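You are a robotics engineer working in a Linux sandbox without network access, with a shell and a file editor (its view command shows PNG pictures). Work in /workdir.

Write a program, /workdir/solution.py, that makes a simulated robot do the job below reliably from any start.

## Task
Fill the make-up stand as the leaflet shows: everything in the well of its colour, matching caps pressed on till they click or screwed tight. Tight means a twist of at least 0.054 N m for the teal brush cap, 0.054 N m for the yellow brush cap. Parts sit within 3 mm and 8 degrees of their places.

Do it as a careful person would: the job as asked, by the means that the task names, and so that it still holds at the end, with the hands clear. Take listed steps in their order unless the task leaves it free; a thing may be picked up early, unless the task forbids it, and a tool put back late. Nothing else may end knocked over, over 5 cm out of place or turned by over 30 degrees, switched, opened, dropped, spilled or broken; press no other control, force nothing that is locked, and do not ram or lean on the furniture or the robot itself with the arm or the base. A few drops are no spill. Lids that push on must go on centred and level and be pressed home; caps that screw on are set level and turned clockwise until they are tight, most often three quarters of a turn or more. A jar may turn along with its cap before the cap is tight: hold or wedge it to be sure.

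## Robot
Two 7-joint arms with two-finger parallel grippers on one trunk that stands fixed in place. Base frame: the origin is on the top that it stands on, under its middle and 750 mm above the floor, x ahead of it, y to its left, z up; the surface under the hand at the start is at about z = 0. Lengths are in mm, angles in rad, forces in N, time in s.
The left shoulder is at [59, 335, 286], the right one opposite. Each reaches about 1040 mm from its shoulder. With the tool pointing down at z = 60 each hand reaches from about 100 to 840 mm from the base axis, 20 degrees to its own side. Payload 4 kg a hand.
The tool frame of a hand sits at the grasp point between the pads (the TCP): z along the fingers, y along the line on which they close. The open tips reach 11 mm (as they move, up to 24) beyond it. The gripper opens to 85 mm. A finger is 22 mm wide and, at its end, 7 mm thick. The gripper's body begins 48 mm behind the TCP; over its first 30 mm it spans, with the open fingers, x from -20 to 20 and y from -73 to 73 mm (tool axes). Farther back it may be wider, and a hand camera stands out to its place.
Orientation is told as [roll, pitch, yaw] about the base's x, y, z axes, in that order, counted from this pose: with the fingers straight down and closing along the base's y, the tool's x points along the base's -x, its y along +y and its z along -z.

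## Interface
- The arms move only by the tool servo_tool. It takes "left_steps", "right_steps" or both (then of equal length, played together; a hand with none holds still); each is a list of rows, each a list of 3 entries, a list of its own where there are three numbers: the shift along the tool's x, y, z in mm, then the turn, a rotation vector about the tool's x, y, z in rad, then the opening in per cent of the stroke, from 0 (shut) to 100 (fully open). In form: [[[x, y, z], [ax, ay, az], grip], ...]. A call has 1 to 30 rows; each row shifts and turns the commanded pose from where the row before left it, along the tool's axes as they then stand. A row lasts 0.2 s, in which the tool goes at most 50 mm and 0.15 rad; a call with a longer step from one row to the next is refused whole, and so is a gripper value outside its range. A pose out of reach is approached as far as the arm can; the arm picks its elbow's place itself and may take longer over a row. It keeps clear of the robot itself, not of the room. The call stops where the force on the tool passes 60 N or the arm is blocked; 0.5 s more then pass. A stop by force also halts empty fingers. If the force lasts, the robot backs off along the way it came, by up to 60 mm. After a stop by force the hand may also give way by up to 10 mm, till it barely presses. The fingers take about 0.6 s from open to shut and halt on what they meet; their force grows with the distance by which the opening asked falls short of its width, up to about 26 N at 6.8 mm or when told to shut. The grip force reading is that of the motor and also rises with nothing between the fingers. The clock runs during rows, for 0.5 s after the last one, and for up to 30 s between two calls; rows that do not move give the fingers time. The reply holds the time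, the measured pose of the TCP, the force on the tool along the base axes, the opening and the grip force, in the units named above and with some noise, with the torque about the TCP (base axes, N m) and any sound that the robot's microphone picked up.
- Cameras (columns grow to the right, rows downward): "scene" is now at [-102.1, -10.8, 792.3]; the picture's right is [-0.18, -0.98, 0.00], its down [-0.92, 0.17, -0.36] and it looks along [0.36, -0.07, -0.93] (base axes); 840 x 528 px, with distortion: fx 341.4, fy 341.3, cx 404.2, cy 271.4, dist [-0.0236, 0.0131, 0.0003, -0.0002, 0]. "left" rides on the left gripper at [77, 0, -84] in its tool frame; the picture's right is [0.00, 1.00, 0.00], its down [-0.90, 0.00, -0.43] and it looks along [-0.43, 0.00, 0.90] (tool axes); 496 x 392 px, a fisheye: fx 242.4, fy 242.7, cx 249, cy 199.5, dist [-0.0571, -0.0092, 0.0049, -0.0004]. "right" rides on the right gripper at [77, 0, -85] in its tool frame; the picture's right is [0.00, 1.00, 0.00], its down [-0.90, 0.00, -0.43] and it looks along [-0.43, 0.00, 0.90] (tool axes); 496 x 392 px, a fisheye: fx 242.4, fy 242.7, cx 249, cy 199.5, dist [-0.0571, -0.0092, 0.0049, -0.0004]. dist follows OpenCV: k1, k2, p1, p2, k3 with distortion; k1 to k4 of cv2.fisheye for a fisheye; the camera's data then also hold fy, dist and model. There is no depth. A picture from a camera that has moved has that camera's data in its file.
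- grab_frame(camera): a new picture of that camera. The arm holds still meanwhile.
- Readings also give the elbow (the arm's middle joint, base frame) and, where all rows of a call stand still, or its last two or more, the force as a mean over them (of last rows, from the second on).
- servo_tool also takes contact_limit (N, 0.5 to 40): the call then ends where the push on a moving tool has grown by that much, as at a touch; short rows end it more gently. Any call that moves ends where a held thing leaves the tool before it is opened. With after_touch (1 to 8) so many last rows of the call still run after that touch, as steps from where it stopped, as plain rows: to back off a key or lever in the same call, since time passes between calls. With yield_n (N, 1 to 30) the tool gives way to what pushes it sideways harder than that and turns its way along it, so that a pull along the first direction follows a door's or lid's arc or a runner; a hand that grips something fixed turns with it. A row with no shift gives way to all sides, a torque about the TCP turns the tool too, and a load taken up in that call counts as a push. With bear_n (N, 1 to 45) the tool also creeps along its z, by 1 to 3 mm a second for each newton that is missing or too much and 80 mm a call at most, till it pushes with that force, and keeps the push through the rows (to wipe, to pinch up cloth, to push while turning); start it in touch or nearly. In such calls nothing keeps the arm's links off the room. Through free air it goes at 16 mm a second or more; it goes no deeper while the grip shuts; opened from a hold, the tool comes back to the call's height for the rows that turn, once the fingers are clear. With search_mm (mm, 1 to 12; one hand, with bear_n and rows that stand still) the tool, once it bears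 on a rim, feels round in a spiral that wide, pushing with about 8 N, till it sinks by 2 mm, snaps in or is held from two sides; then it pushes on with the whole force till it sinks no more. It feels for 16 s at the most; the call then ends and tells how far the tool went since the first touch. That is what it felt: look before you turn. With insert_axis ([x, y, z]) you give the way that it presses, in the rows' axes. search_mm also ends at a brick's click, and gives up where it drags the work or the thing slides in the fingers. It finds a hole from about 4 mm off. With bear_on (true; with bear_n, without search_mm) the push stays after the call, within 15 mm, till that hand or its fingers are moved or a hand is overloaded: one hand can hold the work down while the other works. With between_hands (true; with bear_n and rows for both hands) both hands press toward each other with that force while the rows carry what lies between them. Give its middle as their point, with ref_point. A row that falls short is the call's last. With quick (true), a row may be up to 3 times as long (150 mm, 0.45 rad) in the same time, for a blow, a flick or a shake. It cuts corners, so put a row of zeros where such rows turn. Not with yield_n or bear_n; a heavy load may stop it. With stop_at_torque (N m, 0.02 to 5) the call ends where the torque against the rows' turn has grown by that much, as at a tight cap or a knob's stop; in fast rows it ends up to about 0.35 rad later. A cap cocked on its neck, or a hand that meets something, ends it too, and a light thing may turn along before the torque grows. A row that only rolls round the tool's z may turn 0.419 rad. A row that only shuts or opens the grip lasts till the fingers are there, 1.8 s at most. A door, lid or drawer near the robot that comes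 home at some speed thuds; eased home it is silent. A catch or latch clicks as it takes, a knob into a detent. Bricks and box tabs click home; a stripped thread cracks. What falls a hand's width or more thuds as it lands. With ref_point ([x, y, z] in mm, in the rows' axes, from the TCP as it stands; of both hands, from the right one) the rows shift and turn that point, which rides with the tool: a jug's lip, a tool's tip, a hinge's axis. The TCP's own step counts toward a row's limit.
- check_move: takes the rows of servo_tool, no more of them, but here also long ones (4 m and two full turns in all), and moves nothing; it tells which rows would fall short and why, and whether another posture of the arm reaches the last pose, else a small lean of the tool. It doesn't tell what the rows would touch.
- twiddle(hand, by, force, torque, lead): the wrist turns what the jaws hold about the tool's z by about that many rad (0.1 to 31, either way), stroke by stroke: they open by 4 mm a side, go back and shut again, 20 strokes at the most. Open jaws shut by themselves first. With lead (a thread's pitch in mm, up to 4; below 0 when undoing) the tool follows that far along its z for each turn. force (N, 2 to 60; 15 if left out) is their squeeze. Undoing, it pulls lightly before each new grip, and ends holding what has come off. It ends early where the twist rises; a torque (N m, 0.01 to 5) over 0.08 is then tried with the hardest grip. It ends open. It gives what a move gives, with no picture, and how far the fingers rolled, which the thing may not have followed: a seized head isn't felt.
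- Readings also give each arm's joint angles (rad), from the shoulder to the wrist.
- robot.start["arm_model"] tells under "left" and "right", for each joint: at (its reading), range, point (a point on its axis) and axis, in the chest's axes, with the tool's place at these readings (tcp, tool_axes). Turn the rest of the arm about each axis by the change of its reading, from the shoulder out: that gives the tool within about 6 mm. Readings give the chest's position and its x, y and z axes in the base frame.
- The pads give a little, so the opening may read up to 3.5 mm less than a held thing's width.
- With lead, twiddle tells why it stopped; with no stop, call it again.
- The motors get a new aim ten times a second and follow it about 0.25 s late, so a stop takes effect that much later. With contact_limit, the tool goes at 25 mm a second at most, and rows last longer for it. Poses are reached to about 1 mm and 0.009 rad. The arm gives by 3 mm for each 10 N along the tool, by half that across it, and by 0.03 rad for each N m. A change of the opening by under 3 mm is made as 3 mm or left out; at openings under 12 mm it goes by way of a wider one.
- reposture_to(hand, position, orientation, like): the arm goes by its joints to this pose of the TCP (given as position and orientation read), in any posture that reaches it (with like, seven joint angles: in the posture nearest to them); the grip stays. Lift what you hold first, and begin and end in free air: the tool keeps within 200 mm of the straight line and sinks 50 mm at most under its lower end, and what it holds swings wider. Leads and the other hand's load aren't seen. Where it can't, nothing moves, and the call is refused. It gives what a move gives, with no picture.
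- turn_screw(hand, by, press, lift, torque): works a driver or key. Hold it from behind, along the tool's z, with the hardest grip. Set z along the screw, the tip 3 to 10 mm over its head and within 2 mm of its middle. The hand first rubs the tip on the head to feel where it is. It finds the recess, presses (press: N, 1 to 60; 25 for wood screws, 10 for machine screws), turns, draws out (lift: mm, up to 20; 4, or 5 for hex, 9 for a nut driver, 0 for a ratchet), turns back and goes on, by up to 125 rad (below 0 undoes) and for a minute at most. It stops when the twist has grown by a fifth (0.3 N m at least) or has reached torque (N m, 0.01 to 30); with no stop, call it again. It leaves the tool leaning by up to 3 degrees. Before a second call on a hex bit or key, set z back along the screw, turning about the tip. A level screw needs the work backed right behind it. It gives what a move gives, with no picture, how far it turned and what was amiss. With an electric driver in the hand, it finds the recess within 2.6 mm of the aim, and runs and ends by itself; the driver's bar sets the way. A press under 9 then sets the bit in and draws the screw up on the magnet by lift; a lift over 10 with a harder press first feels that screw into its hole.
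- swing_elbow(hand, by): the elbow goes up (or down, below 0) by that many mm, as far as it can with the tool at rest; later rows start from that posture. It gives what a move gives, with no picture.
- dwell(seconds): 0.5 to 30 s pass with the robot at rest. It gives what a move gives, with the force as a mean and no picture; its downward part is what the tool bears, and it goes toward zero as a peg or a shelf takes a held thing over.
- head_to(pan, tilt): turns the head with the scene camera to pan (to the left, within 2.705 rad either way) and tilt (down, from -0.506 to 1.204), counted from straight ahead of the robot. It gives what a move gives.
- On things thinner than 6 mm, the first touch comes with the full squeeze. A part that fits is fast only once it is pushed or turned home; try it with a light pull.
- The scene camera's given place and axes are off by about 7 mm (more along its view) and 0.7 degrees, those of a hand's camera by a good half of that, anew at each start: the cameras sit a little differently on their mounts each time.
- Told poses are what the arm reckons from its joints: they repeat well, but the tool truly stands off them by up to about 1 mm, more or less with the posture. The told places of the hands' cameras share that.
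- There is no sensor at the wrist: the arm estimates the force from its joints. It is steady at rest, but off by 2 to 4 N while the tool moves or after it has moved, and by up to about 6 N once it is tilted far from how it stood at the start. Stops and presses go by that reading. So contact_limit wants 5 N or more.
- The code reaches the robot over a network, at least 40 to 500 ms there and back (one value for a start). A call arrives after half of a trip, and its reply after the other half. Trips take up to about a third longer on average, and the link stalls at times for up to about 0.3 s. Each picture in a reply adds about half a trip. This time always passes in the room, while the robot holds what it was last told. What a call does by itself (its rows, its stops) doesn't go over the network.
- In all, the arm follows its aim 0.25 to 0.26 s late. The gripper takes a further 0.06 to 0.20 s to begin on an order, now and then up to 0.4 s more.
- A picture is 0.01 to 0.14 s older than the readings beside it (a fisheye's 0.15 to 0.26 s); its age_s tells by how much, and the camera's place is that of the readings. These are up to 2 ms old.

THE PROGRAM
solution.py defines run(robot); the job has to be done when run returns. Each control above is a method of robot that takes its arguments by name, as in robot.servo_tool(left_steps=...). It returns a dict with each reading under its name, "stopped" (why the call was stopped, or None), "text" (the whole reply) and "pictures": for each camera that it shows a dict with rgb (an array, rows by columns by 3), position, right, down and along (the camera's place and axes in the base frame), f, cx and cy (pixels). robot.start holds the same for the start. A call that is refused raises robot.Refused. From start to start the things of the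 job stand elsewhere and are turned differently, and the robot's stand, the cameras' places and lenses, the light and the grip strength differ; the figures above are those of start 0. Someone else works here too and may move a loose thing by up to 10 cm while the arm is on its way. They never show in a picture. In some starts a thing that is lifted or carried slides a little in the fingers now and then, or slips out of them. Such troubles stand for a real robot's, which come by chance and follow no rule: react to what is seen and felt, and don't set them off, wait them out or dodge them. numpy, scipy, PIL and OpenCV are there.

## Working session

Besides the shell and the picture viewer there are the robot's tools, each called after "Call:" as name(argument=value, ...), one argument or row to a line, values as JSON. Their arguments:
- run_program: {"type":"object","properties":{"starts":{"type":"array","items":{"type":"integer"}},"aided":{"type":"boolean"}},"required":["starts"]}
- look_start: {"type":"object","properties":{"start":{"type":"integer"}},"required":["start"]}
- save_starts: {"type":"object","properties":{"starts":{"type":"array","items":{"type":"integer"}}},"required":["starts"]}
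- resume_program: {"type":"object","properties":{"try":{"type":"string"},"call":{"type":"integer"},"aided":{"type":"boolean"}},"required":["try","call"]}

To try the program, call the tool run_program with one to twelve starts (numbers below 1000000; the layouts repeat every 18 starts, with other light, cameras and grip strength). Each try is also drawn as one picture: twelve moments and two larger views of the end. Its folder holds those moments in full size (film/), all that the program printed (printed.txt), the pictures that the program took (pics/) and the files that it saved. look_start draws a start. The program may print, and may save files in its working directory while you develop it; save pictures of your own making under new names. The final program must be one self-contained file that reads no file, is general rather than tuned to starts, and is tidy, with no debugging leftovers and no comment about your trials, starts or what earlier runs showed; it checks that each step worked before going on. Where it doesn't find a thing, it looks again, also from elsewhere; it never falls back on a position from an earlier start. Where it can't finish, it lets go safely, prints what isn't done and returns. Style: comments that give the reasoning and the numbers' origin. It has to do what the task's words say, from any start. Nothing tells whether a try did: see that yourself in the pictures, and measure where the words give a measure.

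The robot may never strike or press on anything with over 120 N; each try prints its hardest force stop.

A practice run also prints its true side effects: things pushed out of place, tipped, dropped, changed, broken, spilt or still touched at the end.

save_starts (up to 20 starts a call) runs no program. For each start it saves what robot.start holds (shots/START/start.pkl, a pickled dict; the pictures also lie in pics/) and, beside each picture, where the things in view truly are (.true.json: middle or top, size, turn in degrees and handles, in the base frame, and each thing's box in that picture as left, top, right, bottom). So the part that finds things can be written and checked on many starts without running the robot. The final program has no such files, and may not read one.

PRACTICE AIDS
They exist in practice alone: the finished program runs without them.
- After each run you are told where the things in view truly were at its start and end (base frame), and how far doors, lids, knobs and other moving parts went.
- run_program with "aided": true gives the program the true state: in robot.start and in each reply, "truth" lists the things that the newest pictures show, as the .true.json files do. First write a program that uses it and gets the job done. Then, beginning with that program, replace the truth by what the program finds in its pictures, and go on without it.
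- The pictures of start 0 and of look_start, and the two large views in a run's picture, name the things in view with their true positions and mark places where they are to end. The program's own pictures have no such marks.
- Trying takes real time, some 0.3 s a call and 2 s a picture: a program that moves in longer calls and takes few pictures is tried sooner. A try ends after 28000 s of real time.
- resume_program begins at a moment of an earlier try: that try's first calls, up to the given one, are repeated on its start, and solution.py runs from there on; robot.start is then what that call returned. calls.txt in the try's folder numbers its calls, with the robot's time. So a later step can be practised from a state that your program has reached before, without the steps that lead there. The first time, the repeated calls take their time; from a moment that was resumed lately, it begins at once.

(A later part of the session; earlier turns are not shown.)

```bash
cd /workdir && cat src/a_kin.py src/b_things.py
```

```text
import re
from collections import Counter, namedtuple
from dataclasses import dataclass
from functools import lru_cache
from heapq import heapify, heappop, heappush
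from itertools import combinations, product

import cv2
import numpy as np
from scipy.optimize import least_squares
from scipy.spatial.distance import cdist
from scipy.spatial.transform import Rotation

HANDS = ("left", "right")
EX, EY, EZ = np.eye(3)
TOOL_DOWN = np.diag([-1.0, 1.0, -1.0])      # the tool's axes at roll = pitch = yaw = 0


class Hitch(Exception):
    """A step did not go as planned. The hands go clear, and the step is tried again after a new look."""


class Moved(Hitch):
    """Something isn't where it was thought to be."""


class Dropped(Hitch):
    """The held part has left the fingers."""


class NoWay(Hitch):
    """An arm can't get somewhere, and hasn't set out."""


# ---------------------------------------------------------------------------------------------
# Geometry. A pose is a 4 x 4 matrix, in mm.
# ---------------------------------------------------------------------------------------------

def norm(v):
    return np.linalg.norm(v, axis=-1)


def unit(v):
    v = np.asarray(v, float)
    return v / np.maximum(norm(v), 1e-9)[..., None]


def turn(vector):
    return Rotation.from_rotvec(vector).as_matrix()


def turn_of(matrix):
    return Rotation.from_matrix(matrix).as_rotvec()


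def pose(axes=np.eye(3), at=(0, 0, 0)):
    result = np.eye(4)
    result[:3, :3], result[:3, 3] = axes, at
    return result


def inverse(frame):
    return pose(frame[:3, :3].T, -frame[:3, :3].T @ frame[:3, 3])


def apply(frame, points):
    """Points moved by a pose, or by each of a stack of poses."""
    place = frame[:, None, :3, 3] if frame.ndim == 3 else frame[:3, 3]
    return np.asarray(points, float) @ np.swapaxes(frame[..., :3, :3], -1, -2) + place


def shifted(frame, by):
    return pose(frame[:3, :3], frame[:3, 3] + by)


def flat_pose(x, y, z, yaw):
    return pose(turn(yaw * EZ), (x, y, z))


def yaw_of(frame):
    return np.arctan2(frame[1, 0], frame[0, 0])


def heading(angle):
    return np.array([np.cos(angle), np.sin(angle), 0.0])


def axes_from(z, y):
    """Right-handed axes with this z and, as nearly as may be, this y."""
    z = unit(z)
    x = unit(np.cross(y, z))
    return np.column_stack([x, np.cross(z, x), z])


def angle_between(a, b):
    return np.arccos(np.clip(unit(a) @ unit(b), -1, 1))


def between(a, b, share):
    """The pose that lies this share of the way from a to b."""
    twist = turn_of(a[:3, :3].T @ b[:3, :3])
    return pose(a[:3, :3] @ turn(share * twist), a[:3, 3] + share * (b[:3, 3] - a[:3, 3]))


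def apart(a, b):
    """Distance (mm) and angle (rad) between two poses."""
    return norm(a[:3, 3] - b[:3, 3]), norm(turn_of(a[:3, :3].T @ b[:3, :3]))


# ---------------------------------------------------------------------------------------------
# The arms' kinematics, from robot.start["arm_model"]
# ---------------------------------------------------------------------------------------------

class Chain:
    def __init__(self, model, chest):
        self.at = np.array(model["at"])
        self.low, self.high = np.array(model["range"]).T
        self.points = apply(chest, model["point"])
        self.axes = unit(np.array(model["axis"]) @ chest[:3, :3].T)
        self.tool = chest @ pose(np.array(model["tool_axes"]).T, model["tcp"])
        self.twists = np.zeros((7, 4, 4))
        self.twists[:, :3, :3] = np.cross(np.eye(3), self.axes[:, None])
        self.twists[:, :3, 3] = np.cross(self.points, self.axes)
        # With all joints at zero the arm stands straight up and its axes are z, y, z, y, z, y, z:
        # a ball joint, a hinge and a ball joint, which can be solved in closed form.
        tool, points, axes = (v[0] for v in self.forward(np.zeros(7)))
        self.signs = np.sign([axes[i, 1 if i % 2 else 2] for i in range(7)])
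        self.shoulder = np.array([*points[0, :2], points[1, 2]])
        self.upper, self.fore, self.hand = np.diff([*points[1::2, 2], tool[2, 3]])
        self.tool_at_zero = tool[:3, :3]

    def forward(self, joints):
        """Tool poses, and points on and directions of all axes, for a batch of postures."""
        frame, points, axes = np.eye(4), [], []
        for angle, twist, point, axis in zip((np.atleast_2d(joints) - self.at).T[..., None, None],
                                             self.twists, self.points, self.axes):
            frame = frame @ (np.eye(4) + np.sin(angle) * twist + (1 - np.cos(angle)) * (twist @ twist))
            points.append(frame[:, :3, :3] @ point + frame[:, :3, 3])
            axes.append(frame[:, :3, :3] @ axis)
        return frame @ self.tool, np.stack(points, 1), np.stack(axes, 1)

    def jacobian(self, joints):
        """Tool poses and their derivatives by the joints (m and rad)."""
        tool, points, axes = self.forward(joints)
        linear = np.cross(axes, tool[:, None, :3, 3] - points) / 1000
        return tool, np.concatenate([linear, axes], 2).transpose(0, 2, 1)

    def follow(self, joints, goal, rounds=3):
        """The postures that reach near goals with the least turning, as the servo picks them."""
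        joints = np.atleast_2d(joints).astype(float)
        for _ in range(rounds):
            tool, jac = self.jacobian(joints)
            error = np.hstack([(goal[..., :3, 3] - tool[:, :3, 3]) / 1000,
                               turn_of(goal[..., :3, :3] @ tool[:, :3, :3].transpose(0, 2, 1))])
            back = jac.transpose(0, 2, 1)
            joints += (back @ np.linalg.solve(jac @ back + 1e-5 * np.eye(6), error[..., None]))[..., 0]
        return joints

    def agility(self, joints):
        """The least tool motion (m or rad) that one rad of joint motion can give: 0 where the arm locks."""
        jac = self.jacobian(joints)[1]
        return np.sqrt(abs(np.linalg.eigvalsh(jac @ jac.transpose(0, 2, 1))[:, 0]))

    def slack(self, joints):
        """How far (rad) the nearest joint is from its stop."""
        return np.minimum(joints - self.low, self.high - joints).min(-1)

    def postures(self, goal):
        """Postures for a tool pose, with the elbow up to 75 degrees to either side of straight up."""
        reach = goal[:3, 3] - self.hand * goal[:3, 2] - self.shoulder
        span = norm(reach)
        bend = (span ** 2 - self.upper ** 2 - self.fore ** 2) / (2 * self.upper * self.fore)
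        if not np.cos(self.high[3]) < bend < 0.95:
            return np.zeros((0, 7))
        ahead = reach / span
        side = unit(np.cross(EZ, ahead))
        swing = np.radians(np.arange(-75, 76, 15))[:, None]
        out = np.cos(swing) * np.cross(ahead, side) + np.sin(swing) * side
        along = (span ** 2 + self.upper ** 2 - self.fore ** 2) / (2 * span * self.upper)
        upper, hinge = along * ahead + np.sqrt(1 - along ** 2) * out, np.cross(out, ahead)
        shoulder = np.stack([np.cross(hinge, upper), hinge, upper], 2)
        elbow = np.arccos(bend)
        wrist = (shoulder @ turn(elbow * EY)).transpose(0, 2, 1) @ goal[:3, :3] @ self.tool_at_zero.T

        def ball(m):
            angles = np.column_stack([np.arctan2(m[:, 1, 2], m[:, 0, 2]),
                                      np.arccos(np.clip(m[:, 2, 2], -1, 1)),
                                      np.arctan2(m[:, 2, 1], -m[:, 2, 0])])
            return angles, angles * (1, -1, 1) + (np.pi, 0, np.pi)

        joints = np.vstack([np.column_stack([a, np.full(len(a), elbow), b])
                            for a in ball(shoulder) for b in ball(wrist)])
        joints = (joints * self.signs + np.pi) % (2 * np.pi) - np.pi
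        return joints[self.slack(joints) > 0]
from a_kin import *
# ---------------------------------------------------------------------------------------------
# The things. Their sizes are measured in calibrated close-ups. A part's frame has its origin in
# the middle of its foot (of a cap: of its mouth) and z toward the end that is up in the stand.
# ---------------------------------------------------------------------------------------------

def round_piece(paint, *rings, at=(0, 0)):
    """A convex piece through rings of (height, radius), as (paint, corner points)."""
    angles = np.arange(24) * np.pi / 12
    return paint, np.array([(at[0] + r * np.cos(a), at[1] + r * np.sin(a), z)
                            for z, r in rings for a in angles])


def box_piece(paint, half, height, rounding=0.0):
    """A box on the plane z = 0, with rounded edges if asked."""
    size = np.array([*half, height / 2])
    steps = np.array(list(np.ndindex(2, 2, 2)))
    corner = size - rounding + rounding * unit(steps[1:] if rounding else steps[:1])
    return paint, ((2 * steps - 1)[:, None] * corner).reshape(-1, 3) + size * EZ


# "own" stands for the part's colour.
SHAPES = {
    "nail polish": [box_piece("own", (14, 14), 38, 2.5), round_piece("white", (38, 6), (50, 6)),
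                    round_piece("hole", (50.01, 4))],
    "brush cap": [round_piece("own", (0, 10), (36, 9)), round_piece("hole", (-0.01, 6.5)),
                  round_piece("white", (-13, 1.5), (-0.02, 1.5)),
                  round_piece("own", (-22, 1), (-17, 2), (-13, 1.7))],
    "lipstick": [round_piece("black", (0, 8), (2, 9), (22, 9)), round_piece("own metal", (22, 9.5), (36, 9.5)),
                 round_piece("gold", (36, 7.5), (54, 7.5)),
                 round_piece("own", (54, 6), (63, 6), (69, 4.5), (72, 2))],
    "lipstick cap": [round_piece("own", (0, 10), (44, 10)), round_piece("hole", (-0.01, 8))],
    "blusher brush": [round_piece("own", (0, 7), (64, 7)), round_piece("gold", (64, 7), (80, 7)),
                      round_piece("hair", (80, 7), (100, 12), (108, 10), (114, 3))],
}
LYING_SLOPE = {"brush cap": 0.03, "blusher brush": -0.05}        # rad by which a lying part's top end dips
STAND_TOP, STAND_HALF = 30.0, (105, 60)
# For each colour: what goes into its well, the well's middle and the middle of the dot beside it.
WELLS = {
    "teal": ("nail polish", (-56, 34), (-85, 34)),
    "yellow": ("nail polish", (56, 34), (85, 34)),
    "pink": ("lipstick", (-75, -22.4), (-75, -45.25)),
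    "red": ("lipstick", (-25, -22.4), (-25, -45.25)),
    "purple": ("lipstick", (25, -22.4), (25, -45.25)),
    "orange": ("lipstick", (75, -22.4), (75, -45.25)),
    "blue": ("blusher brush", (0, 41.2), (0, 21)),
}
DOT_RADIUS = 8.25
STEPS = ("nail polish", "brush cap", "lipstick", "lipstick cap", "blusher brush")       # the leaflet's order
HOSTS = {"brush cap": "nail polish", "lipstick cap": "lipstick"}
# The height of a part's frame in the stand, found by touch. A brush cap's is before it is screwed down.
SEATS = {"nail polish": 14.0, "brush cap": 58.0, "lipstick": 14.0, "lipstick cap": 50.0, "blusher brush": 6.0}
# From where to where the pads may press: on the thick, firm pieces, never on the stick or the hair.
GRIP_ZONES = {"nail polish": (2, 36), "brush cap": (0, 36), "lipstick": (2, 36), "lipstick cap": (0, 44),
              "blusher brush": (0, 80)}
BOARD_TOP, BOARD_HALF = 8.0, (110, 100)
# The sockets and pegs on each hand's board: x, y, radius, top.
FITTINGS = {
    "left": [(0, 62, 15, 18), (0, 0, 15, 18), (-75, 62, 15, 18), (-75, -62, 15, 18), (75, -30, 14, 32)],
    "right": [(34.5, 62, 13, 34), (-55.5, 0, 13, 34), (34.5, 0, 6.5, 16), (34.5, -62, 6.5, 16),
              (-55.5, 62, 6.5, 16), (-55.5, -62, 6.5, 16)],
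}
LEAFLET_HALF, LEAFLET_HEIGHT, LEAFLET_SLOPE = 210, 302, np.radians(62)      # an A3 card that leans back


class Thing:
    """Something made of convex pieces, with a pose. The lowest `sunk` mm of it are out of sight."""

    def __init__(self, name, pieces, frame=None, colour=None):
        self.name, self.pieces, self.frame, self.colour, self.sunk = name, pieces, frame, colour, None
        corners = np.vstack([points for _, points in pieces])
        self.low, self.high = corners.min(0), corners.max(0)

    def middle(self, frame=None):
        return apply(self.frame if frame is None else frame, (self.low + self.high) / 2)


class Part(Thing):
    def __init__(self, colour, kind):
        super().__init__(f"{colour} {kind}",
                         [(paint.replace("own", colour), points) for paint, points in SHAPES[kind]])
        self.colour, self.kind = colour, kind
        self.square = kind == "nail polish"
        self.last_seen, self.ends_known, self.turned = None, False, 0.0
        body = next(points for paint, points in self.pieces if colour in paint)
        self.core, self.radius = body.mean(0), body[:, 0].max()     # of its thick, coloured piece

    def standing(self, x, y, floor, yaw=0.0):
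        """Its pose on end. A brush cap can only stand on its top."""
        if self.kind == "brush cap":
            return pose(turn(np.pi * EY), (x, y, floor + self.high[2]))
        return flat_pose(x, y, floor, yaw)

    def reversed(self, frame):
        """The pose with the core in the same place and the ends swapped."""
        return frame @ pose(turn(np.pi * EX), 2 * self.core)

    def lying(self, x, y, floor, yaw):
        """Its pose on its side, with the core over (x, y) and the top toward yaw."""
        axes = turn(yaw * EZ) @ turn((np.pi / 2 + LYING_SLOPE.get(self.kind, 0)) * EY)
        return pose(axes, (x, y, floor + self.radius) - axes @ self.core)


def make_stand():
    pieces = [box_piece("plain", STAND_HALF, STAND_TOP)]
    for colour, (_, _, dot) in WELLS.items():
        pieces.append(round_piece(colour, (STAND_TOP + 0.2, DOT_RADIUS), at=dot))
    return Thing("stand", pieces)


def finger_tip(width):
    """How far the tips reach beyond the TCP: the fingers swing on links of 57.5 mm."""
    return np.sqrt(57.5 ** 2 - (width / 2 - 5.7) ** 2) - 33


def hand_blocks(width):
    """The gripper as tapered blocks in the tool frame: (spacing of test points, 2 x 2 x 2 corners)."""
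    def block(spacing, *ends):      # an end is (half width in x, y from, y to, z)
        return spacing, np.array([[[(x, y, z) for x in (-half, half)] for y in (a, b)] for half, a, b, z in ends])

    pad, tip = width / 2, finger_tip(width)
    finger = [block(6, (11, pad, pad + 7.5, tip), (11, pad, pad + 7.5, tip - 37.5)),
              block(10, (7, pad + 7, pad + 13, tip - 6), (13.5, pad + 2, pad + 31, tip - 50)),
              block(14, (19.5, pad + 2, pad + 13, tip - 40), (19.5, 7, 21, -77)),
              block(14, (11, pad + 19, pad + 31, tip - 48), (11, 52, 66, -62 - 0.3 * width))]
    palm = block(14, (16, -22, 22, -48), (20, -50, 50, -95))
    return finger + [(spacing, corners * (1, -1, 1)) for spacing, corners in finger] + [palm]


def make_hand(frame, width):
    return Thing("hand", [("plain", corners.reshape(8, 3)) for _, corners in hand_blocks(width)], frame)
```

```bash
cd /workdir && cat src/c_view.py src/d_find.py
```

```text
from b_things import *
# ---------------------------------------------------------------------------------------------
# Pictures
# ---------------------------------------------------------------------------------------------

# Hue (degrees) and saturation, each with its spread, as measured in white-balanced pictures.
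PAINTS = {
    "teal": (176, 18, 0.58, 0.17), "blue": (222, 5, 0.77, 0.12), "purple": (278, 12, 0.62, 0.13),
    "pink": (339, 7, 0.46, 0.10), "red": (1, 4.5, 0.78, 0.17), "orange": (23, 3, 0.88, 0.11),
    "yellow": (47.5, 3, 0.81, 0.13), "gold": (35, 3.5, 0.82, 0.09), "hair": (20, 3, 0.40, 0.09),
    "wood": (34, 3, 0.43, 0.11), "grey": (0, 1e4, 0.0, 0.10),
}


def ramp(value, low, high):
    return np.clip((value - low) / (high - low), 0, 1)


def sample(image, pixels, outside=0.0):
    """Bilinear look-up at pixels of any shape."""
    flat = np.asarray(pixels, np.float32).reshape(-1, 2)
    rows = np.resize(flat, (len(flat) // 1024 + 1, 1024, 2))
    found = cv2.remap(image, rows, None, cv2.INTER_LINEAR, borderValue=outside)
    return found.reshape((-1,) + image.shape[2:])[:len(flat)].reshape(np.shape(pixels)[:-1] + image.shape[2:])


class View:
    """A picture with its camera. `doubt` is how far (mm) things may be from where it shows them."""

    def __init__(self, picture, mount, doubt):
        self.lens, self.doubt = picture, doubt
        self.told = pose(axes_from(picture["along"], picture["down"]), picture["position"])
        self.frame = self.told @ mount
        rgb = picture["rgb"].astype(np.float32)
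        smooth = cv2.GaussianBlur(rgb, (0, 0), 0.8)
        # The table, the stand and the wall are grey or white and fill most of any picture.
        bright = smooth.max(2)
        white = np.median(smooth[(smooth.min(2) >= 0.7 * bright) & (bright >= np.median(bright))], 0)
        self.rgb = rgb / white
        self.hsv = cv2.cvtColor(smooth / white, cv2.COLOR_RGB2HSV)
        self.usable = np.ones(bright.shape, np.uint8)
        if picture["model"] == "fisheye":       # black outside a circle as wide as the picture
            rows, columns = np.indices(bright.shape)
            self.usable[np.hypot(columns - picture["cx"], rows - picture["cy"]) > 0.485 * bright.shape[1]] = 0
        self.paints = self.classify()

    def classify(self):
        """For each paint, how likely each pixel shows it. Dark pixels tell little, being noisy."""
        hue, saturation, value = cv2.split(self.hsv)
        chroma, noise = value * saturation, 0.02
        logs = []
        for mean_hue, hue_spread, mean_saturation, saturation_spread in PAINTS.values():
            off = np.radians((hue - mean_hue + 180) % 360 - 180)
            logs.append(-0.5 * ((chroma * off) ** 2 / (noise ** 2 + (chroma * (hue_spread / 57.3)) ** 2)
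                                + (chroma - value * mean_saturation) ** 2
                                / (noise ** 2 + (value * saturation_spread) ** 2)))
        odds = np.exp(logs - np.max(logs, 0))
        odds[-2:] *= 2                          # most of a picture is board or table
        odds[:-2] *= ramp(chroma, 0.04, 0.09)
        paints = dict(zip(PAINTS, odds / (odds.sum(0) + 1e-3)))
        paints["gold"] = paints["gold"] + paints["yellow"]      # its highlights
        paints["orange"] = paints["orange"] + paints["hair"] * ramp(saturation, 0.44, 0.54)     # paled by glare
        for colour, mirroring_wood in (("purple", "pink"), ("pink", "red"), ("red", "red"), ("orange", "red")):
            paints[colour + " metal"] = np.minimum(paints[colour] + paints[mirroring_wood], 1)
        paints["black"] = ramp(-value, -0.42, -0.25) * ramp(-chroma, -0.22, -0.14)
        paints["white"] = paints["grey"] * ramp(value, 0.3, 0.5)
        closed = cv2.morphologyEx(value, cv2.MORPH_CLOSE, np.ones((21, 21), np.uint8))
        paints["hole"] = ramp(1 - value / (closed + 0.02), 0.2, 0.5)
        darkest = value * (1 - saturation)
        paints["ink"] = ramp(1 - darkest / (cv2.dilate(darkest, np.ones((15, 15), np.uint8)) + 0.05), 0.1, 0.6)
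        paints["dark"] = ramp(-value, -0.6, -0.4) * ramp(-chroma, -0.16, -0.1)
        return paints

    def project(self, points):
        x, y, z = np.moveaxis((np.asarray(points, float) - self.frame[:3, 3]) @ self.frame[:3, :3], -1, 0)
        k = self.lens["dist"]
        if self.lens["model"] == "fisheye":
            radius = np.hypot(x, y) + 1e-9
            angle = np.minimum(np.arctan2(radius, z), 1.6)
            square = angle ** 2
            scale = angle * (1 + square * (k[0] + square * (k[1] + square * (k[2] + square * k[3])))) / radius
            x, y = x * scale, y * scale
        else:
            x, y = x / np.maximum(z, 1), y / np.maximum(z, 1)
            square = x * x + y * y
            scale = 1 + square * (k[0] + square * (k[1] + square * k[4])) + 2 * (k[2] * y + k[3] * x)
            x, y = x * scale + k[3] * square, y * scale + k[2] * square
        return np.stack([self.lens["f"] * x + self.lens["cx"], self.lens["fy"] * y + self.lens["cy"]], -1)

    def scale(self, point):
        """Pixels to the mm at this point."""
        return self.lens["f"] / norm(point - self.frame[:3, 3])

    def shows(self, points):
        return sample(self.usable, self.project(points)) > 0

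    def rim(self, points):
        """Points about 2 px apart round the outline of a convex piece, and its direction there."""
        rays = points - self.frame[:3, 3]
        local = rays @ axes_from(unit(rays).mean(0), self.frame[:3, 1])
        plane = self.lens["f"] * local[:, :2] / np.maximum(local[:, 2:], 1)
        hull = cv2.convexHull(plane.astype(np.float32), returnPoints=False)[:, 0]
        hull = np.append(hull, hull[0])
        way = np.append(0, np.cumsum(norm(np.diff(plane[hull], axis=0)) + 1e-9))
        count = int(np.clip(way[-1] / 2, 12, 160))
        side, share = np.divmod(np.interp((np.arange(count) + 0.5) * way[-1] / count, way, np.arange(len(way))), 1)
        start, end = points[hull[side.astype(int)]], points[hull[side.astype(int) + 1]]
        return start + share[:, None] * (end - start), unit(end - start)

    def fill(self, image, rim, value):
        cv2.fillPoly(image, [np.rint(self.project(rim) * 16).astype(np.int32)], value, shift=4)

    def rims(self, thing, frame):
        """(paint, outline, direction) of a thing's pieces, the farthest first. They are stacked along z."""
        eye = apply(inverse(frame), self.frame[:3, 3])[2]
        result = []
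        for paint, points in sorted(thing.pieces, key=lambda piece: min(eye - piece[1][:, 2].min(),
                                                                        piece[1][:, 2].max() - eye)):
            if thing.sunk is not None:
                if points[:, 2].max() <= thing.sunk:
                    continue
                points = np.maximum(points, (-np.inf, -np.inf, thing.sunk))
            result.append((paint, *self.rim(apply(frame, points))))
        return result

    def open_to(self, point, others):
        """The usable pixels, less those of the others that are nearer than this point."""
        hidden = np.zeros_like(self.usable)
        for other in others:
            if point is None or self.scale(other.middle()) > self.scale(point):
                for _, rim, _ in self.rims(other, other.frame):
                    self.fill(hidden, rim, 1)
        return self.usable & (1 - cv2.dilate(hidden, np.ones((3, 3), np.uint8)))

    def match(self, thing, frame, mask):
        """Areas (mm2) of a thing at this pose: of its own colour, of its other paints and of a strip round it.

        Each is given twice: what has that paint in the picture (the strip: the own colour), and all that is in sight.
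        """
        rims = self.rims(thing, frame)
        labels = np.zeros_like(mask)
        for number, (_, rim, _) in enumerate(rims, 1):
            self.fill(labels, rim, number)
        x, y, w, h = cv2.boundingRect(labels)
        box = np.s_[max(y - 4, 0):y + h + 4, max(x - 4, 0):x + w + 4]
        inner, outer = (cv2.dilate(labels[box], np.ones((n, n), np.uint8)) > 0 for n in (3, 9))
        areas = np.zeros((3, 2))
        strip = self.paints[thing.colour][box][outer & ~inner & (mask[box] > 0)]
        areas[2] = strip.sum(), strip.size
        labels = labels[box] * mask[box]
        for number, (paint, _, _) in enumerate(rims, 1):
            seen = self.paints[paint][box][labels == number]
            right = seen.sum() * (0.3 if paint == "white" else 1)       # the table is white too
            areas[int(paint != thing.colour)] += right, seen.size
        return areas / self.scale(thing.middle(frame)) ** 2

    def edges(self, thing, frame, mask, reach):
        """Outline points (in the thing's frame), the edges found within `reach` px of them, and normals."""
        covered = 1 - mask
        steps = np.arange(-reach - 2, reach + 2.1, 0.5)
        found = [(np.zeros((0, 3)), np.zeros((0, 2)), np.zeros((0, 2)))]
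        for paint, rim, direction in reversed(self.rims(thing, frame)):
            pixels = self.project(rim)
            along = unit(self.project(rim + 0.1 * direction) - pixels)
            normal = along[:, ::-1] * (1, -1)
            free = sample(covered, pixels[:, None] + normal[:, None] * [[-2], [0], [1]], 1).max(1) == 0
            self.fill(covered, rim, 1)
            if paint not in self.paints or paint == "hole" or not free.any():
                continue
            rim, pixels, along, normal = rim[free], pixels[free], along[free], normal[free]
            lines = pixels[:, None] + normal[:, None] * steps[:, None]
            rgb = np.mean([sample(self.rgb, lines + s * along[:, None]) for s in (-1, 0, 1)], 0)
            if paint not in ("black", "white"):         # shadows change the brightness, so go by the colour
                rgb -= 0.75 * rgb.mean(2, keepdims=True)
            inside = sample(self.paints[paint], lines)
            change = norm(rgb[:, 2:] - rgb[:, :-2])
            worth = change[:, 3:-3] * np.maximum(inside[:, :-8] - inside[:, 8:], 0)
            best = np.argmax(worth * np.exp(-0.5 * (steps[4:-4] / reach) ** 2), 1)
            rows, near = np.arange(len(best))[:, None], best[:, None] + np.arange(7)
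            weight = np.maximum(change[rows, near] - 0.5 * change[rows, near].max(1, keepdims=True), 1e-9)
            offset = (weight * steps[near + 1]).sum(1) / weight.sum(1)
            good = worth[rows[:, 0], best] > 0.02
            found.append((apply(inverse(frame), rim[good]), (pixels + normal * offset[:, None])[good], normal[good]))
        return [np.vstack(column) for column in zip(*found)]


def nudged(frame, step, about):
    """The pose shifted by step[:3] and turned by step[3:] about a point."""
    spin = turn(step[3:6])
    return pose(spin @ frame[:3, :3], about + step[:3] + spin @ (frame[:3, 3] - about))


def fit(thing, frame, views, masks, prior, reaches=(6, 4, 2.5, 2)):
    """Move a thing until its outlines lie on the edges in the views.

    prior(frame) tells how far a pose is from what else is known, in standard deviations. Each view
    may be shifted by its doubt, and blur may swell its outlines by a fraction of a pixel.
    """
    probes = np.diag([0.01] * 3 + [1e-4] * 3)
    for reach in reaches:
        matches = [(view, *view.edges(thing, frame, mask, reach)) for view, mask in zip(views, masks)]
        matches = [m for m in matches if len(m[1]) >= 8]
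        if not matches:
            break
        about = thing.middle(frame)

        def misfit(trial):
            return np.concatenate([((view.project(apply(trial, points)) - edge) * normal).sum(1)
                                   for view, points, edge, normal in matches] + [prior(trial)])

        error = misfit(frame)
        slopes = np.zeros((len(error), 6 + 3 * len(matches)))
        for i, probe in enumerate(probes):
            slopes[:, i] = (misfit(nudged(frame, probe, about)) - error) / probe[i]
        count, leeway = 0, [10.0] * 3 + [0.3] * 3
        for i, (view, _, _, normal) in enumerate(matches):
            slopes[count:count + len(normal), 6 + 3 * i:9 + 3 * i] = np.column_stack([normal, np.ones(len(normal))])
            leeway += [view.doubt * view.scale(about)] * 2 + [0.15]
            count += len(normal)
        step, weight = np.zeros(len(leeway)), np.ones(len(error))
        for tolerance in (reach, reach / 2, reach / 4, reach / 4):      # stray edges lose their say
            weight[:count] = 2.0 / (1 + ((error + slopes @ step)[:count] / tolerance) ** 2)
            weighted = slopes.T * weight
            step = -np.linalg.solve(weighted @ slopes + np.diag(np.power(leeway, -2.0)), weighted @ error)
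        frame = nudged(frame, step, about)
    return frame


def no_prior(_):
    return np.zeros(0)


def find_stand(view):
    """The stand's rough pose from its coloured dots, or None. Parts in it may hide some of them."""
    cell = 2.0
    grid = np.stack(np.meshgrid(np.arange(-40, 640, cell), np.arange(-440, 440, cell), STAND_TOP, indexing="ij"), -1)
    pixels = view.project(grid[:, :, 0])
    spread = np.hypot(*np.mgrid[-7:8, -7:8]) * cell
    disc, ring = (k / k.sum() for k in (spread < DOT_RADIUS - 1, abs(spread - DOT_RADIUS - 4) < 1.5))
    around = cv2.filter2D(sample(view.paints["white"], pixels), -1, ring)
    dots = {colour: cv2.dilate(cv2.filter2D(sample(view.paints[colour], pixels), -1, disc) * around, np.ones((3, 3)))
            for colour in WELLS}
    edge = int(100 / cell)
    rows, columns = np.array(around.shape) - 2 * edge
    best, frame = 1.8, None                     # better than two whole dots could be by chance
    for yaw in np.radians(np.arange(0, 360, 2)):
        total = 0
        for colour, (_, _, dot) in WELLS.items():
            i, j = np.rint(turn(yaw * EZ)[:2, :2] @ dot / cell).astype(int) + edge
            total = total + dots[colour][i:i + rows, j:j + columns]
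        _, score, _, (j, i) = cv2.minMaxLoc(cv2.blur(total, (3, 3)))
        if score > best:
            best, frame = score, flat_pose(*grid[i + edge, j + edge, 0, :2], 0, yaw)
    return frame


def solve_mount(views, stand):
    """How a hand camera sits off its told place, from views of the stand; and the worst misfit (mm).

    Turning the hand moves the stand's seeming place round a circle as wide as the camera's error.
    The arm's own error, which differs a little from view to view, is solved along with it.
    """
    edges = []
    for view in views:
        view.frame = view.told
        frame = find_stand(view)
        if frame is None:
            return np.eye(4), np.inf
        frame = fit(stand, frame, [view], [view.usable], no_prior)
        edges.append(view.edges(stand, frame, view.usable, 2))

    def misfit(x):
        mount, place = pose(turn(x[3:6] / 1000), x[:3]), flat_pose(x[6], x[7], 0, x[8])
        errors = [x[:3] / 4, x[3:6] / 5]        # the mount is within some mm and mrad of the told one
        for view, (points, edge, normal), slip in zip(views, edges, x[9:].reshape(-1, 6)):
            view.frame = view.told @ mount @ pose(turn(slip[3:] * 0.001), slip[:3] * 0.25)
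            error = ((view.project(apply(place, points)) - edge) * normal).sum(1)
            errors += [(error - error.mean()) / 0.4, slip]
        return np.concatenate(errors)

    start = np.zeros(9 + 6 * len(views))
    start[6:9] = *frame[:2, 3], yaw_of(frame)
    x = least_squares(misfit, start).x
    mount = pose(turn(x[3:6] / 1000), x[:3])
    for view in views:
        view.frame = view.told @ mount
    return mount, 0.25 * abs(x[9:]).max()
from c_view import *
# ---------------------------------------------------------------------------------------------
# Finding things
# ---------------------------------------------------------------------------------------------

# gain: the area (mm2 a view) that speaks for a pose. Of the coloured area in sight, `own` is the share that has
# the colour, and `share` the same less what spills over the outline.
Match = namedtuple("Match", "gain share own area frame")
LEAST_SHARE = {"nail polish": 0.45, "brush cap": 0.4, "lipstick": 0.25, "lipstick cap": 0.4, "blusher brush": 0.3}
CELL = 3.0
TABLE = np.stack(np.meshgrid(np.arange(0, 760, CELL), np.arange(-720, 800, CELL), 0.0, indexing="ij"), -1)[:, :, 0]


def likeness(views, masks, paint, points):
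    """How much these points look like this paint, on average in the views that show them."""
    total = count = 0
    for view, mask in zip(views, masks):
        pixels = view.project(points)
        shown = sample(mask, pixels)
        total, count = total + shown * sample(view.paints[paint], pixels), count + shown
    return total / np.maximum(count, 1)


def on_map(image, points):
    """Look points up in a map of the table."""
    cells = (np.asarray(points)[..., :2] - TABLE[0, 0, :2]) / CELL
    return sample(image, np.clip(cells, 0, np.array(image.shape) - 1)[..., ::-1])


def locate(views, marks, yaws, where=True):
    """The flat pose at which marks of (paint, point, weight) fit the views best, and how well (up to 1)."""
    maps = {}
    for paint, point, _ in marks:
        if (paint, point[2]) not in maps:
            seen = likeness(views, [view.usable for view in views], paint, TABLE + point[2] * EZ)
            maps[paint, point[2]] = cv2.blur(seen.astype(np.float32), (3, 3))
    best, frame = -np.inf, None
    for yaw in yaws:
        total = 0
        for paint, point, weight in marks:
            cells = np.rint(turn(yaw * EZ) @ point / CELL).astype(int)
            total = total + weight * np.roll(maps[paint, point[2]], -cells[:2], (0, 1))
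        _, score, _, (j, i) = cv2.minMaxLoc(np.where(where, total, -99))
        if score > best:
            best, frame = score, flat_pose(*TABLE[i, j], yaw)
    return frame, best / sum(max(weight, 0) for _, _, weight in marks)


def find_board(views, hand):
    """The wooden board on this hand's side, or None."""
    edge = [(i * BOARD_HALF[0], j * BOARD_HALF[1]) for i in (-1, -0.5, 0, 0.5, 1) for j in (-1, -0.5, 0, 0.5, 1)
            if max(abs(i), abs(j)) == 1]
    marks = [("wood", (x * size, y * size, BOARD_TOP), weight)
             for x, y in edge for size, weight in ((0.5, 0.5), (0.95, 1), (1.05, -1))]
    side = TABLE[..., 1] > 0 if hand == "left" else TABLE[..., 1] < 0
    frame, score = locate(views, marks, np.radians(np.arange(-30, 31, 3)), side)
    if score < 0.35:
        return None
    board = Thing(hand + " board", [box_piece("wood", BOARD_HALF, BOARD_TOP)])
    board.frame = level(fit(board, frame, views, [view.usable for view in views], level_prior(0)))
    return board


def find_leaflet(views):
    """The pose of the middle of the leaflet's foot (x away from the robot), by its print; or None."""
    printed = [(193, 128), (92, 128), (-120, 134), (-180, 134), (179, 82), (163, 82), (148, 70), (132, 70),
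               (42, 92), (42, 70), (-22, 82), (-39, 82), (-59, 92), (-57, 70), (-72, 70), (-20, 60), (-45, 50),
               (-80, 55), (-125, 82), (-151, 82), (-175, 82), (-118, 55), (-141, 55), (-162, 55), (-184, 55)]
    blank = [(u, 15) for u in (185, 90, -10, -60, -110, -150, -190)] + \
            [(u, 110) for u in (160, 120, 65, 10, -20, -85, -120, -150, -185)] + \
            [(u, 92) for u in (110, 80, 15, -92)] + [(-30, 128), (-70, 128), (-15, 35), (-95, 35)]
    cos, sin = np.cos(LEAFLET_SLOPE), np.sin(LEAFLET_SLOPE)
    marks = [("ink", (up * cos, left, up * sin + 2), weight)
             for points, weight in ((printed, 1), (blank, -1)) for left, up in points]
    frame, score = locate(views, marks, np.radians(np.arange(-30, 31, 1.5)))
    return frame if score > 0.3 else None


def find_trolley(views, board):
    """The pose of the trolley's castor nearest to the robot's middle, or None. It stands beyond the left board."""
    marks = [("hole", (0, 0, 14), 1), ("black", (0, 0, 14), 1), ("black", (0, 186, 14), 1)]
    for angle in np.arange(6) * np.pi / 3:
        marks += [("black", (*8 * heading(angle)[:2], 14), 0.5), ("black", (*36 * heading(angle)[:2], 14), -1)]
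    ahead, left, _ = np.moveaxis(TABLE - board.frame[:3, 3], -1, 0)
    frame, score = locate(views, marks, [0.0], (abs(ahead) < 150) & (left > 120) & (left < 330))
    return frame if score > 0.25 else None


def find_cloth(views, board):
    """A map of the distance (mm, below 0 inside) to the dark heap of washing beyond the right board."""
    light = np.zeros(TABLE.shape[:2], bool)
    for view in views:
        pixels = view.project(TABLE + 5 * EZ)
        light |= (sample(view.usable, pixels) > 0) & (sample(view.paints["dark"], pixels) < 0.5)
    ahead, left, _ = np.moveaxis(TABLE - board.frame[:3, 3], -1, 0)
    dark = (~light & (left < -BOARD_HALF[1]) & (ahead > -BOARD_HALF[0])).astype(np.uint8)
    dark = cv2.morphologyEx(dark, cv2.MORPH_CLOSE, np.ones((3, 3), np.uint8))
    dark = cv2.morphologyEx(dark, cv2.MORPH_OPEN, cv2.getStructuringElement(cv2.MORPH_ELLIPSE, (15, 15)))
    dark = cv2.morphologyEx(dark, cv2.MORPH_CLOSE, np.ones((15, 15), np.uint8))
    return CELL * (cv2.distanceTransform(1 - dark, cv2.DIST_L2, 5) - cv2.distanceTransform(dark, cv2.DIST_L2, 5))


def level(frame):
    return flat_pose(*frame[:3, 3], yaw_of(frame))


def level_prior(floor):
    return lambda frame: np.array([(frame[2, 3] - floor) / 0.5, frame[0, 2] / 0.002, frame[1, 2] / 0.002])


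def resting_prior(part, frame):
    """Holds a part at the height and slope that it has in this pose."""
    height = apply(frame, part.core)[2]

    def prior(trial):
        slope = (trial[2, :3] - frame[2, :3]) / 0.004
        return np.append(slope, (apply(trial, part.core)[2] - height) / 0.5)
    return prior


def match(part, frame, views, masks):
    """How well a pose fits. Wrong paint inside the outline counts little, as the glossy parts mirror the room."""
    (own, own_area), (rest, rest_area), (beyond, _) = np.mean(
        [view.match(part, frame, mask) for view, mask in zip(views, masks)], 0)
    share = (own - beyond) / max(own_area, 50)
    gain = own + np.clip(2 * share, 0, 1) * rest - 0.4 * (own_area - own + rest_area - rest) - beyond
    return Match(gain, share, own / max(own_area, 1), own_area, frame)


def end_evidence(part, frame, views, masks):
    """Above 0 where the views show that a cap points as in this pose, below 0 where it points the other way."""
    def brush(trial):
        tips = apply(trial, [(x, y, -17) for x in (-6, -3, 0, 3, 6) for y in (-6, -3, 0, 3, 6)])
        return likeness(views, masks, part.colour, tips).max()

    if part.kind == "brush cap":
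        return brush(frame) - brush(part.reversed(frame))
    return 0.0


def search_part(part, views, others, floor_at, where):
    """The best Match of a part in a region of the table, or None."""
    twins = [other for other in others if other.colour == part.colour]
    clear = [view.open_to(None, twins) for view in views]
    seeds = np.zeros(TABLE.shape[:2], np.uint8)
    floor = TABLE[where] + floor_at(TABLE[where])[:, None] * EZ
    for height in (part.radius, part.core[2], 0.55 * part.high[2]):
        seeds[where] |= likeness(views, clear, part.colour, floor + height * EZ) > 0.33
    count, labels = cv2.connectedComponents(seeds)

    # Points just inside the part's thick pieces must show their paints from every side.
    probes = [(paint, points.mean(0) + 0.8 * (points[::7] - points.mean(0)))
              for paint, points in part.pieces if paint not in ("white", "hole") and points[:, 0].max() > 5]
    lying = [part.lying(0, 0, 0, yaw) for yaw in np.radians(np.arange(0, 360, 15))]
    standing = [part.standing(0, 0, 0, yaw) for yaw in np.radians(np.arange(0, 90 if part.square else 1, 15))]
    guesses = []
    for label in range(1, count):
        places = floor[labels[where] == label]
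        if len(places) < 6:
            continue
        scores = np.array([np.mean(np.hstack([likeness(views, clear, paint, places[:, None] + apply(base, points))
                                              for paint, points in probes]), 1) for base in lying + standing])
        best = scores.max(1)
        first = np.argmax(best[:24])
        for group in [(first + k + np.arange(-2, 3)) % 24 for k in (0, 6, 12, 18)] + [np.arange(24, len(best))]:
            k = group[np.argmax(best[group])]
            guesses.append((best[k], shifted((lying + standing)[k], np.median(places[scores[k] > best[k] - 0.01], 0))))
    guesses.sort(key=lambda guess: -guess[0])

    found = []
    for score, frame in guesses[:10]:
        if score > max(0.25, guesses[0][0] - 0.4):
            masks = [mask & view.open_to(part.middle(frame), others) for view, mask in zip(views, clear)]
            found.append((settle_fit(part, frame, views, masks, floor_at), masks))
    if not found:
        return None
    best, masks = max(found, key=lambda item: item[0].gain)
    if end_evidence(part, best.frame, views, masks) < -0.1:
        best = settle_fit(part, part.reversed(best.frame), views, masks, floor_at)
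    return best if best.share > LEAST_SHARE[part.kind] else None


def seen_apart(part, a, b, views):
    """By how many pixels at most the ends of a part's thick pieces differ between two poses."""
    ends = [(0, 0, 0), (0, 0, part.high[2])]
    return max(norm(view.project(apply(a, ends)) - view.project(apply(b, ends))).max() * view.shows(part.middle(a))
               for view in views)


def settle_fit(part, frame, views, masks, floor_at):
    """Fit a part as resting flat; as leaning on something only where the views clearly say so."""
    free = fit(part, frame, views, masks, resting_prior(part, frame), (6, 4))
    free = fit(part, free, views, masks, no_prior, (4, 3, 2))
    core = apply(free, part.core)
    floor = floor_at(core + [5 * heading(angle) for angle in range(6)]).max()
    if abs(free[2, 2]) > 0.7:
        flat = part.standing(*core[:2], floor, yaw_of(free))
    else:
        flat = part.lying(*core[:2], floor, np.arctan2(free[1, 2], free[0, 2]))
    flat = fit(part, flat, views, masks, resting_prior(part, flat), (3, 2))
    as_flat, as_free = match(part, flat, views, masks), match(part, free, views, masks)
    leaning = (as_free.gain > as_flat.gain and seen_apart(part, flat, free, views) > 1.5
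               and abs(free[2, 2]) < np.cos(np.radians(10)))
    return as_free if leaning else as_flat
```

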